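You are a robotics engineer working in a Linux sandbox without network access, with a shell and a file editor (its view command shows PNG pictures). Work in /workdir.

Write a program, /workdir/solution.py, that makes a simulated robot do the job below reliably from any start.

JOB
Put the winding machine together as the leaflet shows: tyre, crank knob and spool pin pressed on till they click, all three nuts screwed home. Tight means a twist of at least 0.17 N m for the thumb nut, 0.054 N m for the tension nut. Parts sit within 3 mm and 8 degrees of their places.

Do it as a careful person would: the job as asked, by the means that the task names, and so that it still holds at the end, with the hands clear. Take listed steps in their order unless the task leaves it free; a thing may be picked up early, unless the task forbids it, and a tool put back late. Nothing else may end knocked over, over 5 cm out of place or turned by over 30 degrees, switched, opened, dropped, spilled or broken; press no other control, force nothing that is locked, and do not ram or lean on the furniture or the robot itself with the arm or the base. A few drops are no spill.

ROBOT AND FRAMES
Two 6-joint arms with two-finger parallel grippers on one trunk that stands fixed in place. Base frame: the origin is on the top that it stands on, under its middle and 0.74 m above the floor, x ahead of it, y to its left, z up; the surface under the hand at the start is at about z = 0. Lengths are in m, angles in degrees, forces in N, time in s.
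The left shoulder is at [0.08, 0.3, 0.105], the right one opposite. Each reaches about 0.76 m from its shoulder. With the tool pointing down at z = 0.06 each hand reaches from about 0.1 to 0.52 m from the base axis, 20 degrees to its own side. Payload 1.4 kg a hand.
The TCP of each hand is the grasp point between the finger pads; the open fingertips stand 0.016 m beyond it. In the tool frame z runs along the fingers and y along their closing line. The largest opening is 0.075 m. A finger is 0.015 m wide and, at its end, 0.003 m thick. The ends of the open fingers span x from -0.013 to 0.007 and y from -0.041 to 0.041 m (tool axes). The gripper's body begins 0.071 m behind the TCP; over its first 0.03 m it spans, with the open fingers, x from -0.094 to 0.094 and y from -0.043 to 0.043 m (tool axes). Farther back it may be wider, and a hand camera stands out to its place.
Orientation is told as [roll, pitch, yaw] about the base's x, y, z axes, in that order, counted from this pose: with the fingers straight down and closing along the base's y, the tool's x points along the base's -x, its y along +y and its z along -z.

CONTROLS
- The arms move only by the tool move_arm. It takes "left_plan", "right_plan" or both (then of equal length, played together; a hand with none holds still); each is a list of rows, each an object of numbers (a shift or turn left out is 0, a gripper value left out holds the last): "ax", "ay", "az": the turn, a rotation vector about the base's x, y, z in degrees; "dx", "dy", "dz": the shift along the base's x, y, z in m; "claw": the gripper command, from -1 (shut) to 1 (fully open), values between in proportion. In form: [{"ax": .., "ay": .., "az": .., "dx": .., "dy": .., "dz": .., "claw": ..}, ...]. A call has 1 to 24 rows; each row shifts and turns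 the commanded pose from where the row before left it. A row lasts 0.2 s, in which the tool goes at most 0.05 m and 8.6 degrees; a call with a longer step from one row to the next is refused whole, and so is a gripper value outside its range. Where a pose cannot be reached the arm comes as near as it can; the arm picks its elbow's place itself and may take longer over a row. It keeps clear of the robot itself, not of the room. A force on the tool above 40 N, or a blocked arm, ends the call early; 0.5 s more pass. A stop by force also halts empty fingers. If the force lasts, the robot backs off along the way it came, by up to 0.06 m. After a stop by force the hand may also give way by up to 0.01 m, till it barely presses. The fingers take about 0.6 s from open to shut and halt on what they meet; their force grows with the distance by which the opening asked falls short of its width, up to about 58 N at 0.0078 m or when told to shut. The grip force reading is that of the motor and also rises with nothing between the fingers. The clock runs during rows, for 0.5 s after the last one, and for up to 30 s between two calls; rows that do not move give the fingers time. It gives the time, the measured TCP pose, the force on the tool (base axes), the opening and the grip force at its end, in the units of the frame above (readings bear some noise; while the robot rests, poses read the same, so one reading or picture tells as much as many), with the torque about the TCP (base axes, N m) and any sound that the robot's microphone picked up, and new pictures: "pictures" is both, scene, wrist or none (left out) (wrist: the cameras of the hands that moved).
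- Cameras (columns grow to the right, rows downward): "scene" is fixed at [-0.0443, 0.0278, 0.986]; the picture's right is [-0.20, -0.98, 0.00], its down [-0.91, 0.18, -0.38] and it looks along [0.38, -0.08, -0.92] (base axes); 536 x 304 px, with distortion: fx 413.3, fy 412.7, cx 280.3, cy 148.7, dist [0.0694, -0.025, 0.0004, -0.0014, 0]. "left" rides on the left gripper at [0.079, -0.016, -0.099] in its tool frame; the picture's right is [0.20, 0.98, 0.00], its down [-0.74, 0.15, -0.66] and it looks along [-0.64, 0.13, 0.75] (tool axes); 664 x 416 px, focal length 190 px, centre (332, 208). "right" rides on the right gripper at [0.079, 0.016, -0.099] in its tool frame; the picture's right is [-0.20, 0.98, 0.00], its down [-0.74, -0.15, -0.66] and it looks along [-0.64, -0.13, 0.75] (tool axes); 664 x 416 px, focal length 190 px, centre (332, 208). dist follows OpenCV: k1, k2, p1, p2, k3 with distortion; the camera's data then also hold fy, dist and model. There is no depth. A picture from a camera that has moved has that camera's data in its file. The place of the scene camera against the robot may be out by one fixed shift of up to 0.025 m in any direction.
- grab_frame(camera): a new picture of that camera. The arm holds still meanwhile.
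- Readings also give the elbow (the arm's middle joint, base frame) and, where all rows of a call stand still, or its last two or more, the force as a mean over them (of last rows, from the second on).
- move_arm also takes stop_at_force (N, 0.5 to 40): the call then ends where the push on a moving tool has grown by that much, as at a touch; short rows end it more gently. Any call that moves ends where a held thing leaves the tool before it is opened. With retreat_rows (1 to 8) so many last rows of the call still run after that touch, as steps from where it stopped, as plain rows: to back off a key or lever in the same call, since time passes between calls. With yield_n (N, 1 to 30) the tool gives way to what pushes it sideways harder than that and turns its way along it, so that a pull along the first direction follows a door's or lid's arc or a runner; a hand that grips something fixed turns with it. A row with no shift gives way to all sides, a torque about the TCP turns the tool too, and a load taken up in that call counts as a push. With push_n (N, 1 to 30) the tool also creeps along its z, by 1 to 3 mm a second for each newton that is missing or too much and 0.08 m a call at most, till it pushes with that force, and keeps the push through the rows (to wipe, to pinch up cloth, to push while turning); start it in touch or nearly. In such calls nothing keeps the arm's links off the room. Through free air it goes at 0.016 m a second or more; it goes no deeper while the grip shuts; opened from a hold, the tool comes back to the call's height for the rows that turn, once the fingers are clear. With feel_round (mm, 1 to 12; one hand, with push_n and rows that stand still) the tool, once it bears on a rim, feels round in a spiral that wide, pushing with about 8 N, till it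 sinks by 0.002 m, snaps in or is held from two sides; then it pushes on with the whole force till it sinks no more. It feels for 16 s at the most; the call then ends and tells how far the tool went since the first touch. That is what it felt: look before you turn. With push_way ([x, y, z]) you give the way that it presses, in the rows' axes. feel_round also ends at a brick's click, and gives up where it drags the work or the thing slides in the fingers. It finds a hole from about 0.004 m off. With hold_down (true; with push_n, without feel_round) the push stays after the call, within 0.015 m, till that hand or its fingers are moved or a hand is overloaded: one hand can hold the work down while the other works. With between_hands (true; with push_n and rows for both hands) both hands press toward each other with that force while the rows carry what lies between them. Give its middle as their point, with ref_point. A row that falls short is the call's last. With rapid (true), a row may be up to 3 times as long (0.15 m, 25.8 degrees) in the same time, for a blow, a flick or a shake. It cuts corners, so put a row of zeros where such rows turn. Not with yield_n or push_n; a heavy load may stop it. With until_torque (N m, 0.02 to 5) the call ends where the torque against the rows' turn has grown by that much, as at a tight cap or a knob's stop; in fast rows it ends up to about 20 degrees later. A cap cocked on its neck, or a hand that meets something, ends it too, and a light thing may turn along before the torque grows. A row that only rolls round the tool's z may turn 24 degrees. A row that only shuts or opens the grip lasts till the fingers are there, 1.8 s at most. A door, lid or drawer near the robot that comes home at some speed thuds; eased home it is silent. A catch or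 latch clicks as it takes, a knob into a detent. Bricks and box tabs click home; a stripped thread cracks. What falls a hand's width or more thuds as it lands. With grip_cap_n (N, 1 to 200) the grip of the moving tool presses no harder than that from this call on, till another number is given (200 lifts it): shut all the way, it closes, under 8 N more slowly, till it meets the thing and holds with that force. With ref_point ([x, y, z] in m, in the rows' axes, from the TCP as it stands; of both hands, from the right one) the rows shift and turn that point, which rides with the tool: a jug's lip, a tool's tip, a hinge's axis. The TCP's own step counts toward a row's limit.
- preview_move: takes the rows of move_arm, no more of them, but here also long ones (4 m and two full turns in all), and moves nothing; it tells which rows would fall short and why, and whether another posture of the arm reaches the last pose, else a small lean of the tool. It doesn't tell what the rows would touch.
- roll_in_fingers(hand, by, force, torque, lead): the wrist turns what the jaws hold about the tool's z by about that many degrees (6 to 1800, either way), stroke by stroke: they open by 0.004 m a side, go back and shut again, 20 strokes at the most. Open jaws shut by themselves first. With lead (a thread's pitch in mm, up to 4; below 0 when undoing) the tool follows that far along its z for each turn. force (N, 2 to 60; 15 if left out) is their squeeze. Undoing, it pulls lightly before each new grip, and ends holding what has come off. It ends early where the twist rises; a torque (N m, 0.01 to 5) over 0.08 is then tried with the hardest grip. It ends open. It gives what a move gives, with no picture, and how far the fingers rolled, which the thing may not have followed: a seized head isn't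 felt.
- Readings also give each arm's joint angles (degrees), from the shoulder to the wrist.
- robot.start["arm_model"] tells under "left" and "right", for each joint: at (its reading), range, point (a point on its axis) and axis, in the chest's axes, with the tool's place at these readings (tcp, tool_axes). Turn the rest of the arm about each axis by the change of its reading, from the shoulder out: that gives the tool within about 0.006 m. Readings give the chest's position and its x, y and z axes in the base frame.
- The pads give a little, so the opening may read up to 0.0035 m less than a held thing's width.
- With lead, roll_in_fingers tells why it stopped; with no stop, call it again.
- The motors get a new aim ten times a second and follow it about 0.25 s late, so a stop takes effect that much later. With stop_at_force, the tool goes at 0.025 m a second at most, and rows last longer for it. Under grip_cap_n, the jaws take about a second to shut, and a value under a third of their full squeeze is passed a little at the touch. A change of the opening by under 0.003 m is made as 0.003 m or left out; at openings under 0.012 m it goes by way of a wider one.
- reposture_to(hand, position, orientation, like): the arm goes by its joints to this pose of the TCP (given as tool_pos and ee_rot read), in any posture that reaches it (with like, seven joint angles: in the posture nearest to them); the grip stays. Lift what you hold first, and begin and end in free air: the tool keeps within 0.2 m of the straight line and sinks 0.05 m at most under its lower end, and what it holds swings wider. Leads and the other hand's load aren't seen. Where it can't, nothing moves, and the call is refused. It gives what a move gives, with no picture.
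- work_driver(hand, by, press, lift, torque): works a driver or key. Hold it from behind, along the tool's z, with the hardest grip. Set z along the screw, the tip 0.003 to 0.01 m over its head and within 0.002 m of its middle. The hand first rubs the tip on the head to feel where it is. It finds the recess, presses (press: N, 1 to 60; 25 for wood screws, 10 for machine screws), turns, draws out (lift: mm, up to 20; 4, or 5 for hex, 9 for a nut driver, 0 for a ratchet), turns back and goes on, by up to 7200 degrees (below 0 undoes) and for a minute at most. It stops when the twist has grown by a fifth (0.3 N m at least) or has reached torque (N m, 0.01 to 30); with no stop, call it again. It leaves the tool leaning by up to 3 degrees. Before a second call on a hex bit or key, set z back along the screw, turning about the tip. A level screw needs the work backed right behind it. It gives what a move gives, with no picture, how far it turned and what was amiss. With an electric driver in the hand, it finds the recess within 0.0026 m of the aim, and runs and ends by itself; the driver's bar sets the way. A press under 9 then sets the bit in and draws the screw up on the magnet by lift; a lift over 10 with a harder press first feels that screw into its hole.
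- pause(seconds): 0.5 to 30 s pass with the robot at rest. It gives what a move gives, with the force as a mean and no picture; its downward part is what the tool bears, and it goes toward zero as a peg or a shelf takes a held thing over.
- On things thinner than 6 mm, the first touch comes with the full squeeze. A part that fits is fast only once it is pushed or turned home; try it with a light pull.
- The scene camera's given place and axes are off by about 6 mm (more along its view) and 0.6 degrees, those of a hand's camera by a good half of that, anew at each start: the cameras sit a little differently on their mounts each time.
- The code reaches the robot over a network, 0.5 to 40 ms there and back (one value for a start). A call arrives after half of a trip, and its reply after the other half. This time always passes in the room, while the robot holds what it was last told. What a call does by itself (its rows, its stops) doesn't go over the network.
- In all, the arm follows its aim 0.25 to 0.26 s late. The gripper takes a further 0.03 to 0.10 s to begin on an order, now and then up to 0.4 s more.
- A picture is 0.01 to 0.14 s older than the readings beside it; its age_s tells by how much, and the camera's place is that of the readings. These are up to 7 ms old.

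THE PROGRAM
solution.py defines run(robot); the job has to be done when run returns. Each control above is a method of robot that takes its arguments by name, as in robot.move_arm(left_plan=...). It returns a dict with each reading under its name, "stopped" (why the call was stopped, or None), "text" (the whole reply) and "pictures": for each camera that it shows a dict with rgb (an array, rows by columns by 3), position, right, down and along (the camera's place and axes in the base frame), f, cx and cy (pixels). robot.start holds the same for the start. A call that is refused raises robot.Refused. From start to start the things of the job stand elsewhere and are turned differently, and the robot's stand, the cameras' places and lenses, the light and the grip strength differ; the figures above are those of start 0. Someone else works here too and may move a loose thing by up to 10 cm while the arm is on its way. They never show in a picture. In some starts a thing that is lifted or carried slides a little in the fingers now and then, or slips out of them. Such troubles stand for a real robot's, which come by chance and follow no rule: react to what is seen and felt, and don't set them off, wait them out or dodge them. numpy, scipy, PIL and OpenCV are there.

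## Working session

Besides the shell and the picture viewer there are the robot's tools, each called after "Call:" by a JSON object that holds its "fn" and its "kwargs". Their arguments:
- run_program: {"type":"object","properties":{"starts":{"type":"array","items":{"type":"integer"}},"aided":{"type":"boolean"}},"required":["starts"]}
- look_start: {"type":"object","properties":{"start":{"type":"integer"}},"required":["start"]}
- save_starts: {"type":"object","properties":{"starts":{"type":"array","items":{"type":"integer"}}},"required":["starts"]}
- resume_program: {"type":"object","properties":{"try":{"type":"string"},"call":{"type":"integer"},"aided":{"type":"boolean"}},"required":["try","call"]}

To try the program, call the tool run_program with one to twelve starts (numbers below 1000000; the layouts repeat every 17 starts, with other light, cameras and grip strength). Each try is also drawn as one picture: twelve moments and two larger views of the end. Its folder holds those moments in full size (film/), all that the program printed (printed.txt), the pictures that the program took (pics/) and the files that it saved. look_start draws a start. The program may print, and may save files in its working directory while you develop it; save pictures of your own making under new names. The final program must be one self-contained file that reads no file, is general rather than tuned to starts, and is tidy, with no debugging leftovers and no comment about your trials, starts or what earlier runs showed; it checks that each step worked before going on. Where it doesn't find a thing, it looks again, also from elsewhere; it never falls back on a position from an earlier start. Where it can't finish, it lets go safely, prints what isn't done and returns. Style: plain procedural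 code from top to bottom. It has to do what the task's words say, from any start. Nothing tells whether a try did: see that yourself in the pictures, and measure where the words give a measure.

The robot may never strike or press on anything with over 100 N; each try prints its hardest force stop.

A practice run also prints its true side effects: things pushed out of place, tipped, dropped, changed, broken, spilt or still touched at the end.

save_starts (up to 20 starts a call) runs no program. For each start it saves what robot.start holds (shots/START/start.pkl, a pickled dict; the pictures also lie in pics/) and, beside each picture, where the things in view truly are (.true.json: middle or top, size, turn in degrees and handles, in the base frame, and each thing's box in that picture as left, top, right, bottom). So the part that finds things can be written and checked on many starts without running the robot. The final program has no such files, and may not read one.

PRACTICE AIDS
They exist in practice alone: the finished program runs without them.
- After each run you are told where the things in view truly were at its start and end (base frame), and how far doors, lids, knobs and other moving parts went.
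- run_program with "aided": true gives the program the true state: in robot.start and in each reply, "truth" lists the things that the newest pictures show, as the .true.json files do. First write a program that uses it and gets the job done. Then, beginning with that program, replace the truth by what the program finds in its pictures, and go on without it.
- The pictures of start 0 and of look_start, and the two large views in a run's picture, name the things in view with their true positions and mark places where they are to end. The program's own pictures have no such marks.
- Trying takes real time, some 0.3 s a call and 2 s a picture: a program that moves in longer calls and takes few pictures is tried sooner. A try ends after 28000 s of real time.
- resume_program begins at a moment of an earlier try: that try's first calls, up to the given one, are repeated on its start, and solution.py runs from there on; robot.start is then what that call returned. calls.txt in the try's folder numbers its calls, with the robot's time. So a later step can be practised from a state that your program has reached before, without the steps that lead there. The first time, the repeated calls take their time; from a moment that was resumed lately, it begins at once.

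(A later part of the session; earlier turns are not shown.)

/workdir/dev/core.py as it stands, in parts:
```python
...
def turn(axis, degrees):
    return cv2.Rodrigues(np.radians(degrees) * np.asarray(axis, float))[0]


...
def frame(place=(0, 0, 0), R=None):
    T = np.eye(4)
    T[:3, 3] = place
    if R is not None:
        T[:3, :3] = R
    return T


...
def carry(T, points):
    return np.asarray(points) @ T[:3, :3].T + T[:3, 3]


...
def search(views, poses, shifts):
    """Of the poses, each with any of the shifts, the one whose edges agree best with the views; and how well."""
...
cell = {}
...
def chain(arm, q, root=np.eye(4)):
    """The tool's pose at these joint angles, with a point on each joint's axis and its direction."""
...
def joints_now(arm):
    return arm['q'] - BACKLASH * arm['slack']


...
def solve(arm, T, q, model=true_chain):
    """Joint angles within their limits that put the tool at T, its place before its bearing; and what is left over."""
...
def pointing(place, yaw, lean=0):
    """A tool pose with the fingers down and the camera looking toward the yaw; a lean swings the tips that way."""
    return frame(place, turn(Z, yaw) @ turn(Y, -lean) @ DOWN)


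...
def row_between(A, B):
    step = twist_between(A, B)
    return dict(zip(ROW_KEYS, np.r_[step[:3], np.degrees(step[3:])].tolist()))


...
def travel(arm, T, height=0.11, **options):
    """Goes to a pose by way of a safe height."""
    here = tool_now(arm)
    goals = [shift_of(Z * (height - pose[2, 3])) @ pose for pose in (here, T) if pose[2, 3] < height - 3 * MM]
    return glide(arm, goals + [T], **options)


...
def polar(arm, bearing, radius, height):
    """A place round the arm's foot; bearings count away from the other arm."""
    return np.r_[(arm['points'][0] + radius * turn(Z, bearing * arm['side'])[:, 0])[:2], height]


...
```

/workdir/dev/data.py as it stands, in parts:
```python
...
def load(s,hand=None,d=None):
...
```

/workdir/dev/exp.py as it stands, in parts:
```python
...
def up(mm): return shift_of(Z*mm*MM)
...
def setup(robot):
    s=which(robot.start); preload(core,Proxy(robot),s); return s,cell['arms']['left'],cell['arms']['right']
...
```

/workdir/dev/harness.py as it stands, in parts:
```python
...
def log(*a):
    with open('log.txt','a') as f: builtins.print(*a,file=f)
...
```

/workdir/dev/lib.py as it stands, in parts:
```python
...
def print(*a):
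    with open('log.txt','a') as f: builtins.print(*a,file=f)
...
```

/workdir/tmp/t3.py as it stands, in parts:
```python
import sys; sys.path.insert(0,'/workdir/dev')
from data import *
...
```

```bash
cd /workdir; grep '^P' runs/016_start0/log.txt | grep -E '^P (0.09|0.16) (0|90) ' | cut -c1-600; grep '^P' runs/016_start0/log.txt | awk '{k=$2" "$4; s[k]=s[k]" "$3":"$5 ($0~/body/?"B":"") ($0~/short/?"s":"")} END{for(k in s)print k,s[k]}' | sort; grep -E 'LEAN|TOUCH|stop' runs/016_start5/log.txt | cut -c1-300
```

```text
P 0.09 0 0 0 {'stopped': None, 'left hand would fall short': "row 1, 2 (row 1: the arm would meet the robot's body; short by 0.004 m and 0.0 degrees; no clear posture reaches the last pose from here; it does with the tool turned by [27.0, 13.0, -1.0] degrees about the base axes)", 'truth': [{'name': 'winding machine base', 'centre': [0.291, 0.002, 0.027], 'size': [0.204, 0.132, 0.053], 'yaw': 171.0, 'tilt': 0, 'foot_top_z': [0.0, 0.053]}, {'name': 'winder spindle', 'centre': [0.354, 0.2, 0.029], 'size': [0.022, 0.021, 0.046], 'yaw': -93.0, 'tilt': 0, 'foot_top_z': [0.006, 0.052]}, {'name': 'dr
P 0.09 0 -20 0 {'stopped': None, 'left hand would fall short': 'row 1, 2 (row 1: joint 4 at its end (1 is at the shoulder); short by 0.024 m and 4.0 degrees; no clear posture reaches the last pose from here; it does with the tool turned by [-12.0, 26.0, 8.0] degrees about the base axes)', 'truth': [{'name': 'winding machine base', 'centre': [0.291, 0.002, 0.027], 'size': [0.204, 0.132, 0.053], 'yaw': 171.0, 'tilt': 0, 'foot_top_z': [0.0, 0.053]}, {'name': 'winder spindle', 'centre': [0.354, 0.2, 0.029], 'size': [0.022, 0.021, 0.046], 'yaw': -93.0, 'tilt': 0, 'foot_top_z': [0.006, 0.052]}, {'na
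P 0.09 90 0 0  left hand would fall short: row 1, 2 (row 1: the arm would meet the robot's body; short by 0.03 m and 23.0 degrees; no clear posture reaches the last pose from here)
P 0.09 90 -20 0  left hand would fall short: row 1, 2 (row 1: the arm would meet the robot's body; short by 0.024 m and 20.0 degrees; no clear posture reaches the last pose from here)
P 0.16 0 0 0 {'stopped': None, 'left hand would fall short': "row 2 (row 2: the arm would meet the robot's body; short by 0.018 m and 0.0 degrees; no clear posture reaches the last pose from here; it does with the tool turned by [-7.0, 13.0, 1.0] degrees about the base axes)", 'truth': [{'name': 'winding machine base', 'centre': [0.291, 0.002, 0.027], 'size': [0.204, 0.132, 0.053], 'yaw': 171.0, 'tilt': 0, 'foot_top_z': [0.0, 0.053]}, {'name': 'winder spindle', 'centre': [0.354, 0.2, 0.029], 'size': [0.022, 0.021, 0.046], 'yaw': -93.0, 'tilt': 0, 'foot_top_z': [0.006, 0.052]}, {'name': 'drive 
P 0.16 0 -20 0 {'stopped': None, 'left hand would fall short': 'row 1 (row 1: joint 4 at its end (1 is at the shoulder); short by 0.005 m and 3.0 degrees; another posture of the arm reaches the last pose)', 'truth': [{'name': 'winding machine base', 'centre': [0.291, 0.002, 0.027], 'size': [0.204, 0.132, 0.053], 'yaw': 171.0, 'tilt': 0, 'foot_top_z': [0.0, 0.053]}, {'name': 'winder spindle', 'centre': [0.354, 0.2, 0.029], 'size': [0.022, 0.021, 0.046], 'yaw': -93.0, 'tilt': 0, 'foot_top_z': [0.006, 0.052]}, {'name': 'drive wheel', 'centre': [0.383, -0.184, 0.029], 'size': [0.076, 0.076, 0.046]
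P 0.16 90 0 0  every row is in reach
P 0.16 90 -20 0  every row is in reach
0.075 -20  -110:0Bs -90:0Bs -60:0Bs -30:0s 0:0s 30:0s 60:0Bs 90:0Bs 110:0Bs
0.075 0  -110:0Bs -90:0Bs -60:0Bs -30:0Bs 0:0Bs 30:0Bs 60:0Bs 90:0Bs 110:0Bs
0.09 -20  -110:0Bs -90:0Bs -60:0Bs -30:0s 0:0s 30:0s 60:0Bs 90:0Bs 110:0Bs
0.09 0  -110:0Bs -90:0Bs -60:0Bs -30:0Bs 0:0Bs 30:0Bs 60:0Bs 90:0Bs 110:0Bs
0.11 -20  -110:0Bs -90:0Bs -60:0s -30:0s 0:0s 30:0s 60:0Bs 90:0Bs 110:0Bs
0.11 0  -110:0Bs -90:0Bs -60:0Bs -30:0Bs 0:0Bs 30:0 60:0Bs 90:0Bs 110:0Bs
0.13 -20  -110:0Bs -90:0Bs -60:0 -30:0s 0:0s 30:0s 60:0 90:0Bs 110:0Bs
0.13 0  -110:0Bs -90:0Bs -60:0 -30:0Bs 0:0Bs 30:0 60:0 90:0Bs 110:0Bs
0.16 -20  -110:0Bs -90:0 -60:0 -30:0 0:0s 30:0 60:0 90:0 110:0
0.16 0  -110:0 -90:0 -60:0 -30:0 0:0Bs 30:0 60:0 90:0 110:0
0.19 -20  -110:0 -90:0 -60:0 -30:0 0:0s 30:0 60:0 90:0 110:0
0.19 0  -110:0 -90:0 -60:0 -30:0 0:0 30:0 60:0 90:0 110:0
LEAN -130 -45 2.4531363091258627e-05
  #7 t9.1 l  n18 d[  0.   0. -72.] {'stop_at_force': 6}-> p[140.   98.4  66.5] F[0 0 0] T[-0.01, 0.0, 0.0] w20.0 g0  left hand out of reach, approached as far as the arm can: row 1 (row 1: the arm would meet the robot's body; short by 0.004 m and 0.0 degrees)
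TOUCH -45 tip z 55.05734124165596 lean 44.30843746375807 None
LEAN -130 -55 1.095064801214287
  #16 t15.0 l  n18 d[  0.   0. -72.] {'stop_at_force': 6}-> p[140.6  99.4  72.8] F[0 1 0] T[0.05, -0.03, -0.03] w20.0 g0  left hand out of reach, approached as far as the arm can: row 1 (row 1: the arm would meet the robot's body; short by 0.003 m and 0.0 degrees)
TOUCH -55 tip z 63.70933366221326 lean 51.664282686237065 None
LEAN -130 -65 8.674009272261628
  #25 t20.5 l  n18 d[  0.   0. -72.] {'stop_at_force': 6}-> p[141.9  99.3 110.6] F[1 0 0] T[0.03, 0.07, 0.04] w20.0 g0  left hand out of reach, approached as far as the arm can: row 1 (row 1: the arm would meet the robot's body; short by 0.005 m and 0.0 degrees)
TOUCH -65 tip z 99.89917470397303 lean 47.46719986848554 None
LEAN -50 35 1.9058014368107598e-05
  #33 t29.9 l  n18 d[  0.   0. -72.] {'stop_at_force': 6}-> p[172.6  92.8  36.4] F[0 0 1] T[0.02, 0.01, -0.01] w20.0 g0  left hand out of reach, approached as far as the arm can: row 10 (row 10: the arm would meet the robot's body; short by 0.004 m and 0.0 degrees)
TOUCH 35 tip z 15.40903764273725 lean 35.35949790340259 None
LEAN -50 42 0.0004940546210854414
  #39 t34.3 l  n18 d[  0.   0. -72.] {'stop_at_force': 6}-> p[173.   94.3  53.3] F[0 0 0] T[-0.01, 0.01, -0.01] w20.0 g0  left hand out of reach, approached as far as the arm can: row 5 (row 5: the arm would meet the robot's body; short by 0.004 m and 0.0 degrees)
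TOUCH 42 tip z 32.85370350525772 lean 42.349318606432306 None
LEAN -50 50 2.009219276114283e-06
  #48 t40.2 l  n18 d[  0.   0. -72.] {'stop_at_force': 6}-> p[173.3  94.4  72.8] F[1 0 2] T[0.03, 0.05, -0.02] w20.0 g0  left hand out of reach, approached as far as the arm can: row 1 (row 1: the arm would meet the robot's body; short by 0.004 m and 0.0 degrees)
TOUCH 50 tip z 52.582761156235335 lean 50.08355898042395 None
```

```bash
cd /workdir; cat > solution.py <<'E'
import sys; sys.path.insert(0,'/workdir/dev')
from exp import *
import re
def run(robot):
    s,L,R=setup(robot); rb=cell['robot']; data=[]
    travel(L,pointing(polar(L,-20,0.25,0.12),-20)); here=chain(L,joints_now(L))[0]
    def probe(T):
        mid=up(60)@T
        rep=rb.r.preview_move(left_plan=[row_between(here,mid),row_between(mid,T)]); t=rep.get('left hand would fall short','')
        return t
    if s==0:
      for x,y,yaws in((0.3,0.3,(-90,0,90)),(0.25,0.1,(-130,-40,50)),(0.15,0.1,(-150,-65,20))):
        for yaw in yaws:
            out=[]
            for lean in(-60,-50,-40,-20,0,30,40,50):
                T=pointing((x,y,-0.01),yaw,lean); t=probe(T); m=re.search(r'short by ([\d.]+)',t)
                out.append('%d:%s%s%s'%(lean,t[:8].replace('row ','').strip(' (r'),'B' if 'body' in t else 'J' if 'joint' in t else '',m.group(1) if m else 'ok'))
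            log('Q',x,y,yaw,' '.join(out))
    else:
        rng=np.random.default_rng(s)
        for k in range(1200):
            b=rng.uniform(-110,90); r=rng.uniform(0.06,0.2) if s==5 else rng.uniform(0.1,0.42)
            p=polar(L,b,r,rng.uniform(0.015,0.1)); T=pointing(p,b+rng.uniform(-115,115),rng.uniform(-55,40)*rng.choice([0,1,1]))
            if s==5: T=T@frame(R=turn(X,rng.uniform(-25,25)*rng.choice([0,1])))
            q,miss=solve(L,T,np.radians([-b,20,100,60,90,0]),chain)
            if abs(miss).max()>1e-3: continue
            rep=rb.r.preview_move(left_plan=[row_between(here,T)]); data.append((T,q,rep.get('left hand would fall short','')))
        pickle.dump((data,L),open('probe.pkl','wb'))
E
```

```text
(no output)
```

Call:
{"fn": "run_program", "kwargs": {"starts": [0,5,7]}}

```text
start 0: the program ran to its end; ended at 4 s after 73 calls; force stops 0; side effects: none; picture: runs/017_start0/film.png
truly, at the start (base frame, m): winding machine base middle [0.291, 0.002, 0.027], turned 171.0 degrees; winder spindle middle [0.354, 0.2, 0.029], turned -93.0 degrees; drive wheel middle [0.383, -0.184, 0.029], turned -102.0 degrees; spacer middle [0.492, -0.346, 0.008], turned 81.0 degrees; spacer middle [0.401, -0.282, 0.016], turned -31.0 degrees; bearing bar middle [0.449, -0.255, 0.017], turned -102.0 degrees; crank arm middle [0.305, -0.165, 0.016], turned -102.0 degrees; steel bobbin middle [0.165, 0.195, 0.006], turned -102.0 degrees; tension disc middle [0.36, 0.324, 0.016], turned -93.0 degrees; tension disc middle [0.357, 0.262, 0.016], turned -93.0 degrees; winder spool middle [0.404, 0.332, 0.028], turned 17.0 degrees; rubber tyre middle [0.29, 0.225, 0.011], turned -76.0 degrees; thumb nut middle [0.313, -0.301, 0.013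], turned 9.0 degrees; thumb nut middle [0.342, -0.263, 0.013], turned 164.0 degrees; crank knob middle [0.159, 0.249, 0.008], turned 117.0 degrees; tension nut middle [0.403, 0.208, 0.013], turned -9.0 degrees
truly, at the end (base frame, m): winding machine base middle [0.291, 0.002, 0.027], turned 171.0 degrees; winder spindle middle [0.354, 0.2, 0.029], turned -93.0 degrees; drive wheel middle [0.383, -0.184, 0.029], turned -102.0 degrees; spacer middle [0.492, -0.346, 0.008], turned 81.0 degrees; spacer middle [0.401, -0.282, 0.016], turned -31.0 degrees; bearing bar middle [0.449, -0.255, 0.017], turned -102.0 degrees; crank arm middle [0.305, -0.165, 0.016], turned -102.0 degrees; steel bobbin middle [0.165, 0.195, 0.006], turned -102.0 degrees; tension disc middle [0.36, 0.324, 0.016], turned -93.0 degrees; tension disc middle [0.357, 0.262, 0.016], turned -93.0 degrees; winder spool middle [0.404, 0.332, 0.028], turned 17.0 degrees; rubber tyre middle [0.29, 0.225, 0.011], turned -76.0 degrees; thumb nut middle [0.313, -0.301, 0.013], turned 9.0 degrees; thumb nut middle [0.342, -0.263, 0.013], turned 164.0 degrees; crank knob middle [0.159, 0.249, 0.008], turned 117.0 degrees; tension nut middle [0.403, 0.208, 0.013], turned -9.0 degrees

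start 5: the program ran to its end; ended at 11 s after 1110 calls; force stops 0; side effects: none; picture: runs/017_start5/film.png
truly, at the start (base frame, m): winding machine base middle [0.289, -0.004, 0.027], turned 1.0 degrees; winder spindle middle [0.267, 0.238, 0.029], turned 157.0 degrees; drive wheel middle [0.344, -0.18, 0.029], turned -87.0 degrees; spacer middle [0.339, -0.293, 0.016], turned 83.0 degrees; spacer middle [0.262, -0.321, 0.016], turned 92.0 degrees; bearing bar middle [0.427, -0.23, 0.017], turned -87.0 degrees; crank arm middle [0.264, -0.182, 0.016], turned -87.0 degrees; steel bobbin middle [0.309, 0.251, 0.012], turned -163.0 degrees; tension disc middle [0.347, 0.312, 0.016], turned -90.0 degrees; tension disc middle [0.347, 0.25, 0.016], turned -90.0 degrees; winder spool middle [0.403, 0.311, 0.028], turned 162.0 degrees; rubber tyre middle [0.14, 0.257, 0.005], turned -83.0 degrees; thumb nut middle [0.279, -0.259, 0.013], turned -87.0 degrees; thumb nut middle [0.313, -0.331, 0.013], turned -6.0 degrees; crank knob middle [0.264, 0.312, 0.014], turned 144.0 degrees; tension nut middle [0.437, 0.198, 0.013], turned -73.0 degrees
truly, at the end (base frame, m): winding machine base middle [0.289, -0.004, 0.027], turned 1.0 degrees; winder spindle middle [0.267, 0.238, 0.029], turned 157.0 degrees; drive wheel middle [0.344, -0.18, 0.029], turned -87.0 degrees; spacer middle [0.339, -0.293, 0.016], turned 83.0 degrees; spacer middle [0.262, -0.321, 0.016], turned 92.0 degrees; bearing bar middle [0.427, -0.23, 0.017], turned -87.0 degrees; crank arm middle [0.264, -0.182, 0.016], turned -87.0 degrees; steel bobbin middle [0.309, 0.251, 0.012], turned -163.0 degrees; tension disc middle [0.347, 0.312, 0.016], turned -90.0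 degrees; tension disc middle [0.347, 0.25, 0.016], turned -90.0 degrees; winder spool middle [0.403, 0.311, 0.028], turned 162.0 degrees; rubber tyre middle [0.14, 0.257, 0.005], turned -83.0 degrees; thumb nut middle [0.279, -0.259, 0.013], turned -87.0 degrees; thumb nut middle [0.313, -0.331, 0.013], turned -6.0 degrees; crank knob middle [0.264, 0.312, 0.014], turned 144.0 degrees; tension nut middle [0.437, 0.198, 0.013], turned -73.0 degrees

start 7: the program ran to its end; ended at 39 s after 1048 calls; force stops 0; side effects: none; picture: runs/017_start7/film.png
truly, at the start (base frame, m): winding machine base middle [0.292, -0.023, 0.027], turned -177.0 degrees; winder spindle middle [0.305, 0.144, 0.029], turned 110.0 degrees; drive wheel middle [0.378, -0.229, 0.029], turned -108.0 degrees; spacer middle [0.302, -0.244, 0.016], turned -40.0 degrees; spacer middle [0.256, -0.3, 0.016], turned 84.0 degrees; bearing bar middle [0.45, -0.282, 0.017], turned -97.0 degrees; crank arm middle [0.366, -0.359, 0.016], turned 167.0 degrees; steel bobbin middle [0.185, 0.244, 0.006], turned -53.0 degrees; tension disc middle [0.352, 0.259, 0.016], turned -90.0 degrees; tension disc middle [0.352, 0.197, 0.016], turned -90.0 degrees; winder spool middle [0.435, 0.132, 0.028], turned -180.0 degrees; rubber tyre middle [0.157, 0.17, 0.005], turned 138.0 degrees; thumb nut middle [0.235, -0.249, 0.007], turned -141.0 degrees; thumb nut middle [0.252, -0.352, 0.013], turned 11.0 degrees; crank knob middle [0.255, 0.188, 0.014], turned -121.0 degrees; tension nut middle [0.397, 0.174, 0.013], turned 65.0 degrees
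truly, at the end (base frame, m): winding machine base middle [0.292, -0.023, 0.027], turned -177.0 degrees; winder spindle middle [0.305, 0.144, 0.029], turned 110.0 degrees; drive wheel middle [0.378, -0.229, 0.029], turned -108.0 degrees; spacer middle [0.302, -0.244, 0.016], turned -40.0 degrees; spacer middle [0.256, -0.3, 0.016], turned 84.0 degrees; bearing bar middle [0.45, -0.282, 0.017], turned -97.0 degrees; crank arm middle [0.366, -0.359, 0.016], turned 167.0 degrees; steel bobbin middle [0.185, 0.244, 0.006], turned -53.0 degrees; tension disc middle [0.352, 0.259, 0.016], turned -90.0 degrees; tension disc middle [0.352, 0.197, 0.016], turned -90.0 degrees; winder spool middle [0.435, 0.132, 0.028], turned -180.0 degrees; rubber tyre middle [0.157, 0.17, 0.005], turned 138.0 degrees; thumb nut middle [0.235, -0.249, 0.007], turned -141.0 degrees; thumb nut middle [0.252, -0.352, 0.013], turned 11.0 degrees; crank knob middle [0.255, 0.188, 0.014], turned -121.0 degrees; tension nut middle [0.397, 0.174, 0.013], turned 65.0 degrees
```

```bash
cd /workdir; grep '^Q' runs/017_start0/log.txt; python - <<'E'
import pickle,re,collections
for s in(5,7):
    d,L=pickle.load(open('/workdir/runs/017_start%d/probe.pkl'%s,'rb'))
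    print(len(d),collections.Counter(re.sub(r'[-\d.]+','#',t) for _,_,t in d).most_common(8))
E
```

```text
Q 0.3 0.3 -90 -60:ok -50:ok -40:ok -20:ok 0:ok 30:ok 40:ok 50:1, 2J0.003
Q 0.3 0.3 0 -60:1, 2J0.069 -50:1, 2J0.056 -40:1J0.031 -20:ok 0:ok 30:ok 40:ok 50:ok
Q 0.3 0.3 90 -60:ok -50:ok -40:ok -20:ok 0:ok 30:ok 40:ok 50:1, 2J0.002
Q 0.25 0.1 -130 -60:ok -50:ok -40:ok -20:ok 0:ok 30:ok 40:ok 50:ok
Q 0.25 0.1 -40 -60:1, 2J0.1 -50:1, 2J0.084 -40:1, 2J0.059 -20:ok 0:ok 30:ok 40:ok 50:ok
Q 0.25 0.1 50 -60:ok -50:ok -40:ok -20:ok 0:ok 30:ok 40:ok 50:1, 2J0.009
Q 0.15 0.1 -150 -60:1, 2B0.03 -50:1, 2B0.023 -40:1, 2B0.01 -20:ok 0:ok 30:ok 40:ok 50:ok
Q 0.15 0.1 -65 -60:1, 2J0.118 -50:1, 2J0.084 -40:1J0.027 -20:ok 0:ok 30:2B0.033 40:1, 2B0.049 50:1, 2B0.074
Q 0.15 0.1 20 -60:ok -50:ok -40:ok -20:ok 0:ok 30:2B0.02 40:1, 2B0.004 50:1, 20.007
1109 [('', 506), ("row # (row #: the arm would meet the robot's body; short by # m and # degrees; no clear posture reaches the last pose from here)", 352), ("row # (row #: the arm would meet the robot's body; short by # m and # degrees; no clear posture reaches the last pose from here; it does with the tool turned by [#, #, #] degrees about the base axes)", 209), ("row # (row #: the arm would meet the robot's body; short by # m and # degrees; another posture of the arm reaches the last pose)", 42)]
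1047 [('', 832), ("row # (row #: the arm would meet the robot's body; short by # m and # degrees; no clear posture reaches the last pose from here; it does with the tool turned by [#, #, #] degrees about the base axes)", 94), ("row # (row #: the arm would meet the robot's body; short by # m and # degrees; no clear posture reaches the last pose from here)", 63), ("row # (row #: the arm would meet the robot's body; short by # m and # degrees; another posture of the arm reaches the last pose)", 35), ('row # (row #: joint # at its end (# is at the shoulder); short by # m and # degrees; another posture of the arm reaches the last pose)', 18), ('row # (row #: joint # at its end (# is at the shoulder); short by # m and # degrees; no clear posture reaches the last pose from here)', 3), ('row # (row #: joint # at its end (# is at the shoulder); short by # m and # degrees; no clear posture reaches the last pose from here; it does with the tool turned by [#, #, #] degrees about the base axes)', 2)]
```

```bash
cd /workdir; cat > tmp/g.py <<'E'
import sys; sys.path.insert(0,'/workdir/dev')
from data import *
D=[]
for s in(5,7):
    d,L=pickle.load(open('/workdir/runs/017_start%d/probe.pkl'%s,'rb'))
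    D+=[(T,q,'body' in t) for T,q,t in d if t=='' or 'body' in t and 'another posture' not in t]
print(L['points'],L['tool'])
img=np.full((900,1800,3),255,np.uint8)
for j,pt in enumerate(([0.079,-0.016,-0.099],[0,0,-0.1],[0,0,0])):
    for T,q,bad in sorted(D,key=lambda d:-d[2]):
        p=carry(T,np.array(pt)); cv2.circle(img,(600*j+int(600-(p[1]+0.12)*1000),int(450-p[0]*1000)),2,(0,0,255) if bad else (0,150,0),-1)
        if 0.22<p[1]<0.38: cv2.circle(img,(600*j+int(100+p[0]*1500),int(880-p[2]*1500)),2,(0,0,255) if bad else (0,150,0),-1)
    cv2.drawMarker(img,(600*j+480,450),(0,0,0));cv2.drawMarker(img,(600*j+180,390),(0,0,0));cv2.drawMarker(img,(600*j+190,880),(0,0,0))
cv2.imwrite('/workdir/tmp/a.png',img)
E
python tmp/g.py
```

```text
[[0.1 0.3 0.1]
 [0.1 0.3 0.1]
 [0.2 0.3 0.3]
 [0.4 0.3 0.3]
 [0.5 0.3 0.3]
 [0.4 0.3 0.2]] [[-1.  -0.  -0.   0.4]
 [ 0.   1.  -0.   0.3]
 [ 0.  -0.  -1.   0.1]
 [ 0.   0.   0.   1. ]]
```

View /workdir/tmp/a.png

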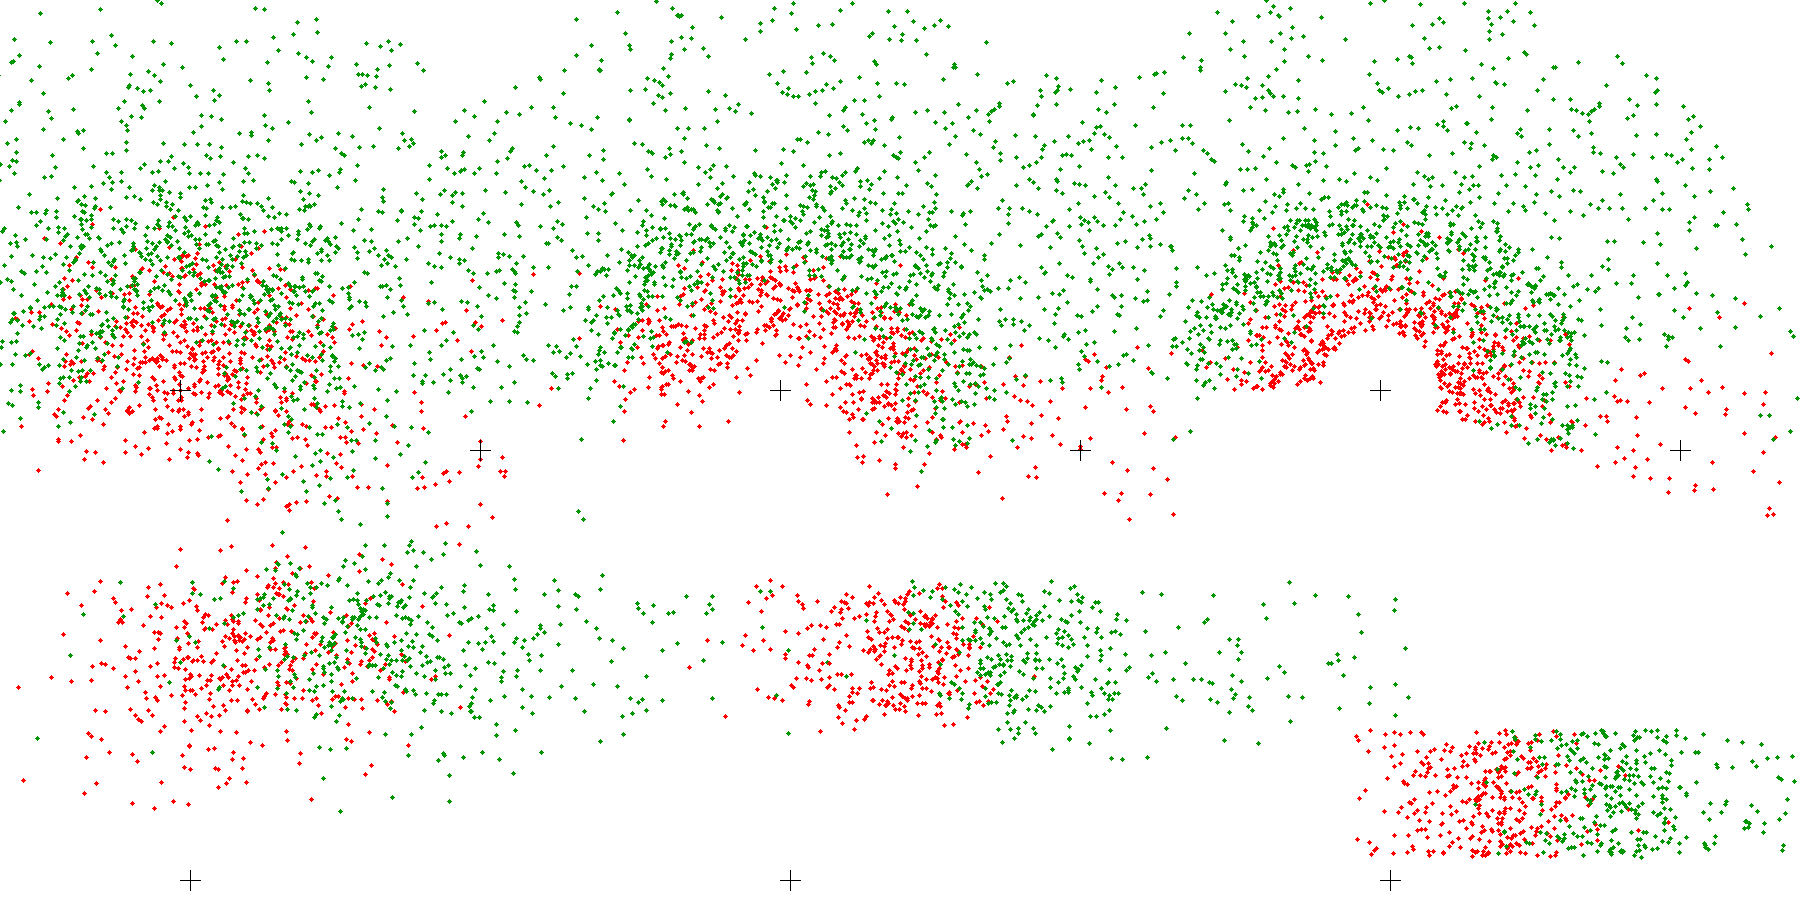

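```bash
cd /workdir; cat > tmp/g2.py <<'E'
import sys; sys.path.insert(0,'/workdir/dev')
from data import *
from scipy.optimize import minimize
D=[]
for s in(5,7):
    d,L=pickle.load(open('/workdir/runs/017_start%d/probe.pkl'%s,'rb'))
    D+=[(T,q,'body' in t) for T,q,t in d if t=='' or 'body' in t and 'another posture' not in t]
T=np.array([d[0] for d in D]); bad=np.array([d[2] for d in D])
def margin(p):
    rx,ry,rz,cx,cy,cz,Ra,ha,Rp,px,fy,ax,Ru=p*1e-3
    pts=np.array([[rx,ry,rz],[rx,-ry,rz],[rx,0,rz],[cx,cy,cz],[0,fy,0.0],[0,-fy,0.0]])
    W=np.einsum('nij,kj->nki',T[:,:3,:3],pts)+T[:,None,:3,3]
    r=np.hypot(W[...,0]-ax,W[...,1]-0.3)
    a=np.minimum(np.maximum(r-Ra,W[...,2]-ha),r-Ru); b=np.hypot(W[...,0]-px,W[...,1])-Rp
    return np.minimum(a,b).min(1)*1e3
def loss(p): return np.logaddexp(0,np.where(bad,1,-1)*margin(p)/3).sum()
best=None
rng=np.random.default_rng(0)
for k in range(6):
    r=minimize(loss,np.array([-10,80,-85,85,-10,-100,70,130,60,0,40,60,20.])+rng.normal(size=13)*8,method='Powell')
    m=margin(r.x); print(round(r.fun),r.x.round(),'wrong',((m<0)!=bad).sum(),'worst',m[bad].max().round(),m[~bad].min().round())
E
OMP_NUM_THREADS=1 python tmp/g2.py
```

```text
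429 [ -65.   55. -125.   70.  -21.  -98.  105.  161.   60.  -25.   45.   33.   67.] wrong 131 worst 27.0 -26.0
429 [ -64.   55. -126.   69.  -20. -102.  105.  162.   61.  -26.   45.   34.   68.] wrong 129 worst 27.0 -26.0
428 [ -64.   56. -129.   72.  -20. -104.  103.  164.   59.  -24.   46.   34.   66.] wrong 130 worst 29.0 -26.0
429 [ -65.   56. -125.   70.  -20. -101.  105.  161.   60.  -25.   46.   33.   68.] wrong 127 worst 28.0 -26.0
437 [ -67.   55. -112.   77.  -23. -102.  105.  146.   59.  -24.   46.   33.   70.] wrong 132 worst 32.0 -28.0
438 [ -65.   54.  -98.   71.  -21. -104.  106.  164.   56.  -13.   44.   32.   69.] wrong 138 worst 36.0 -25.0
```

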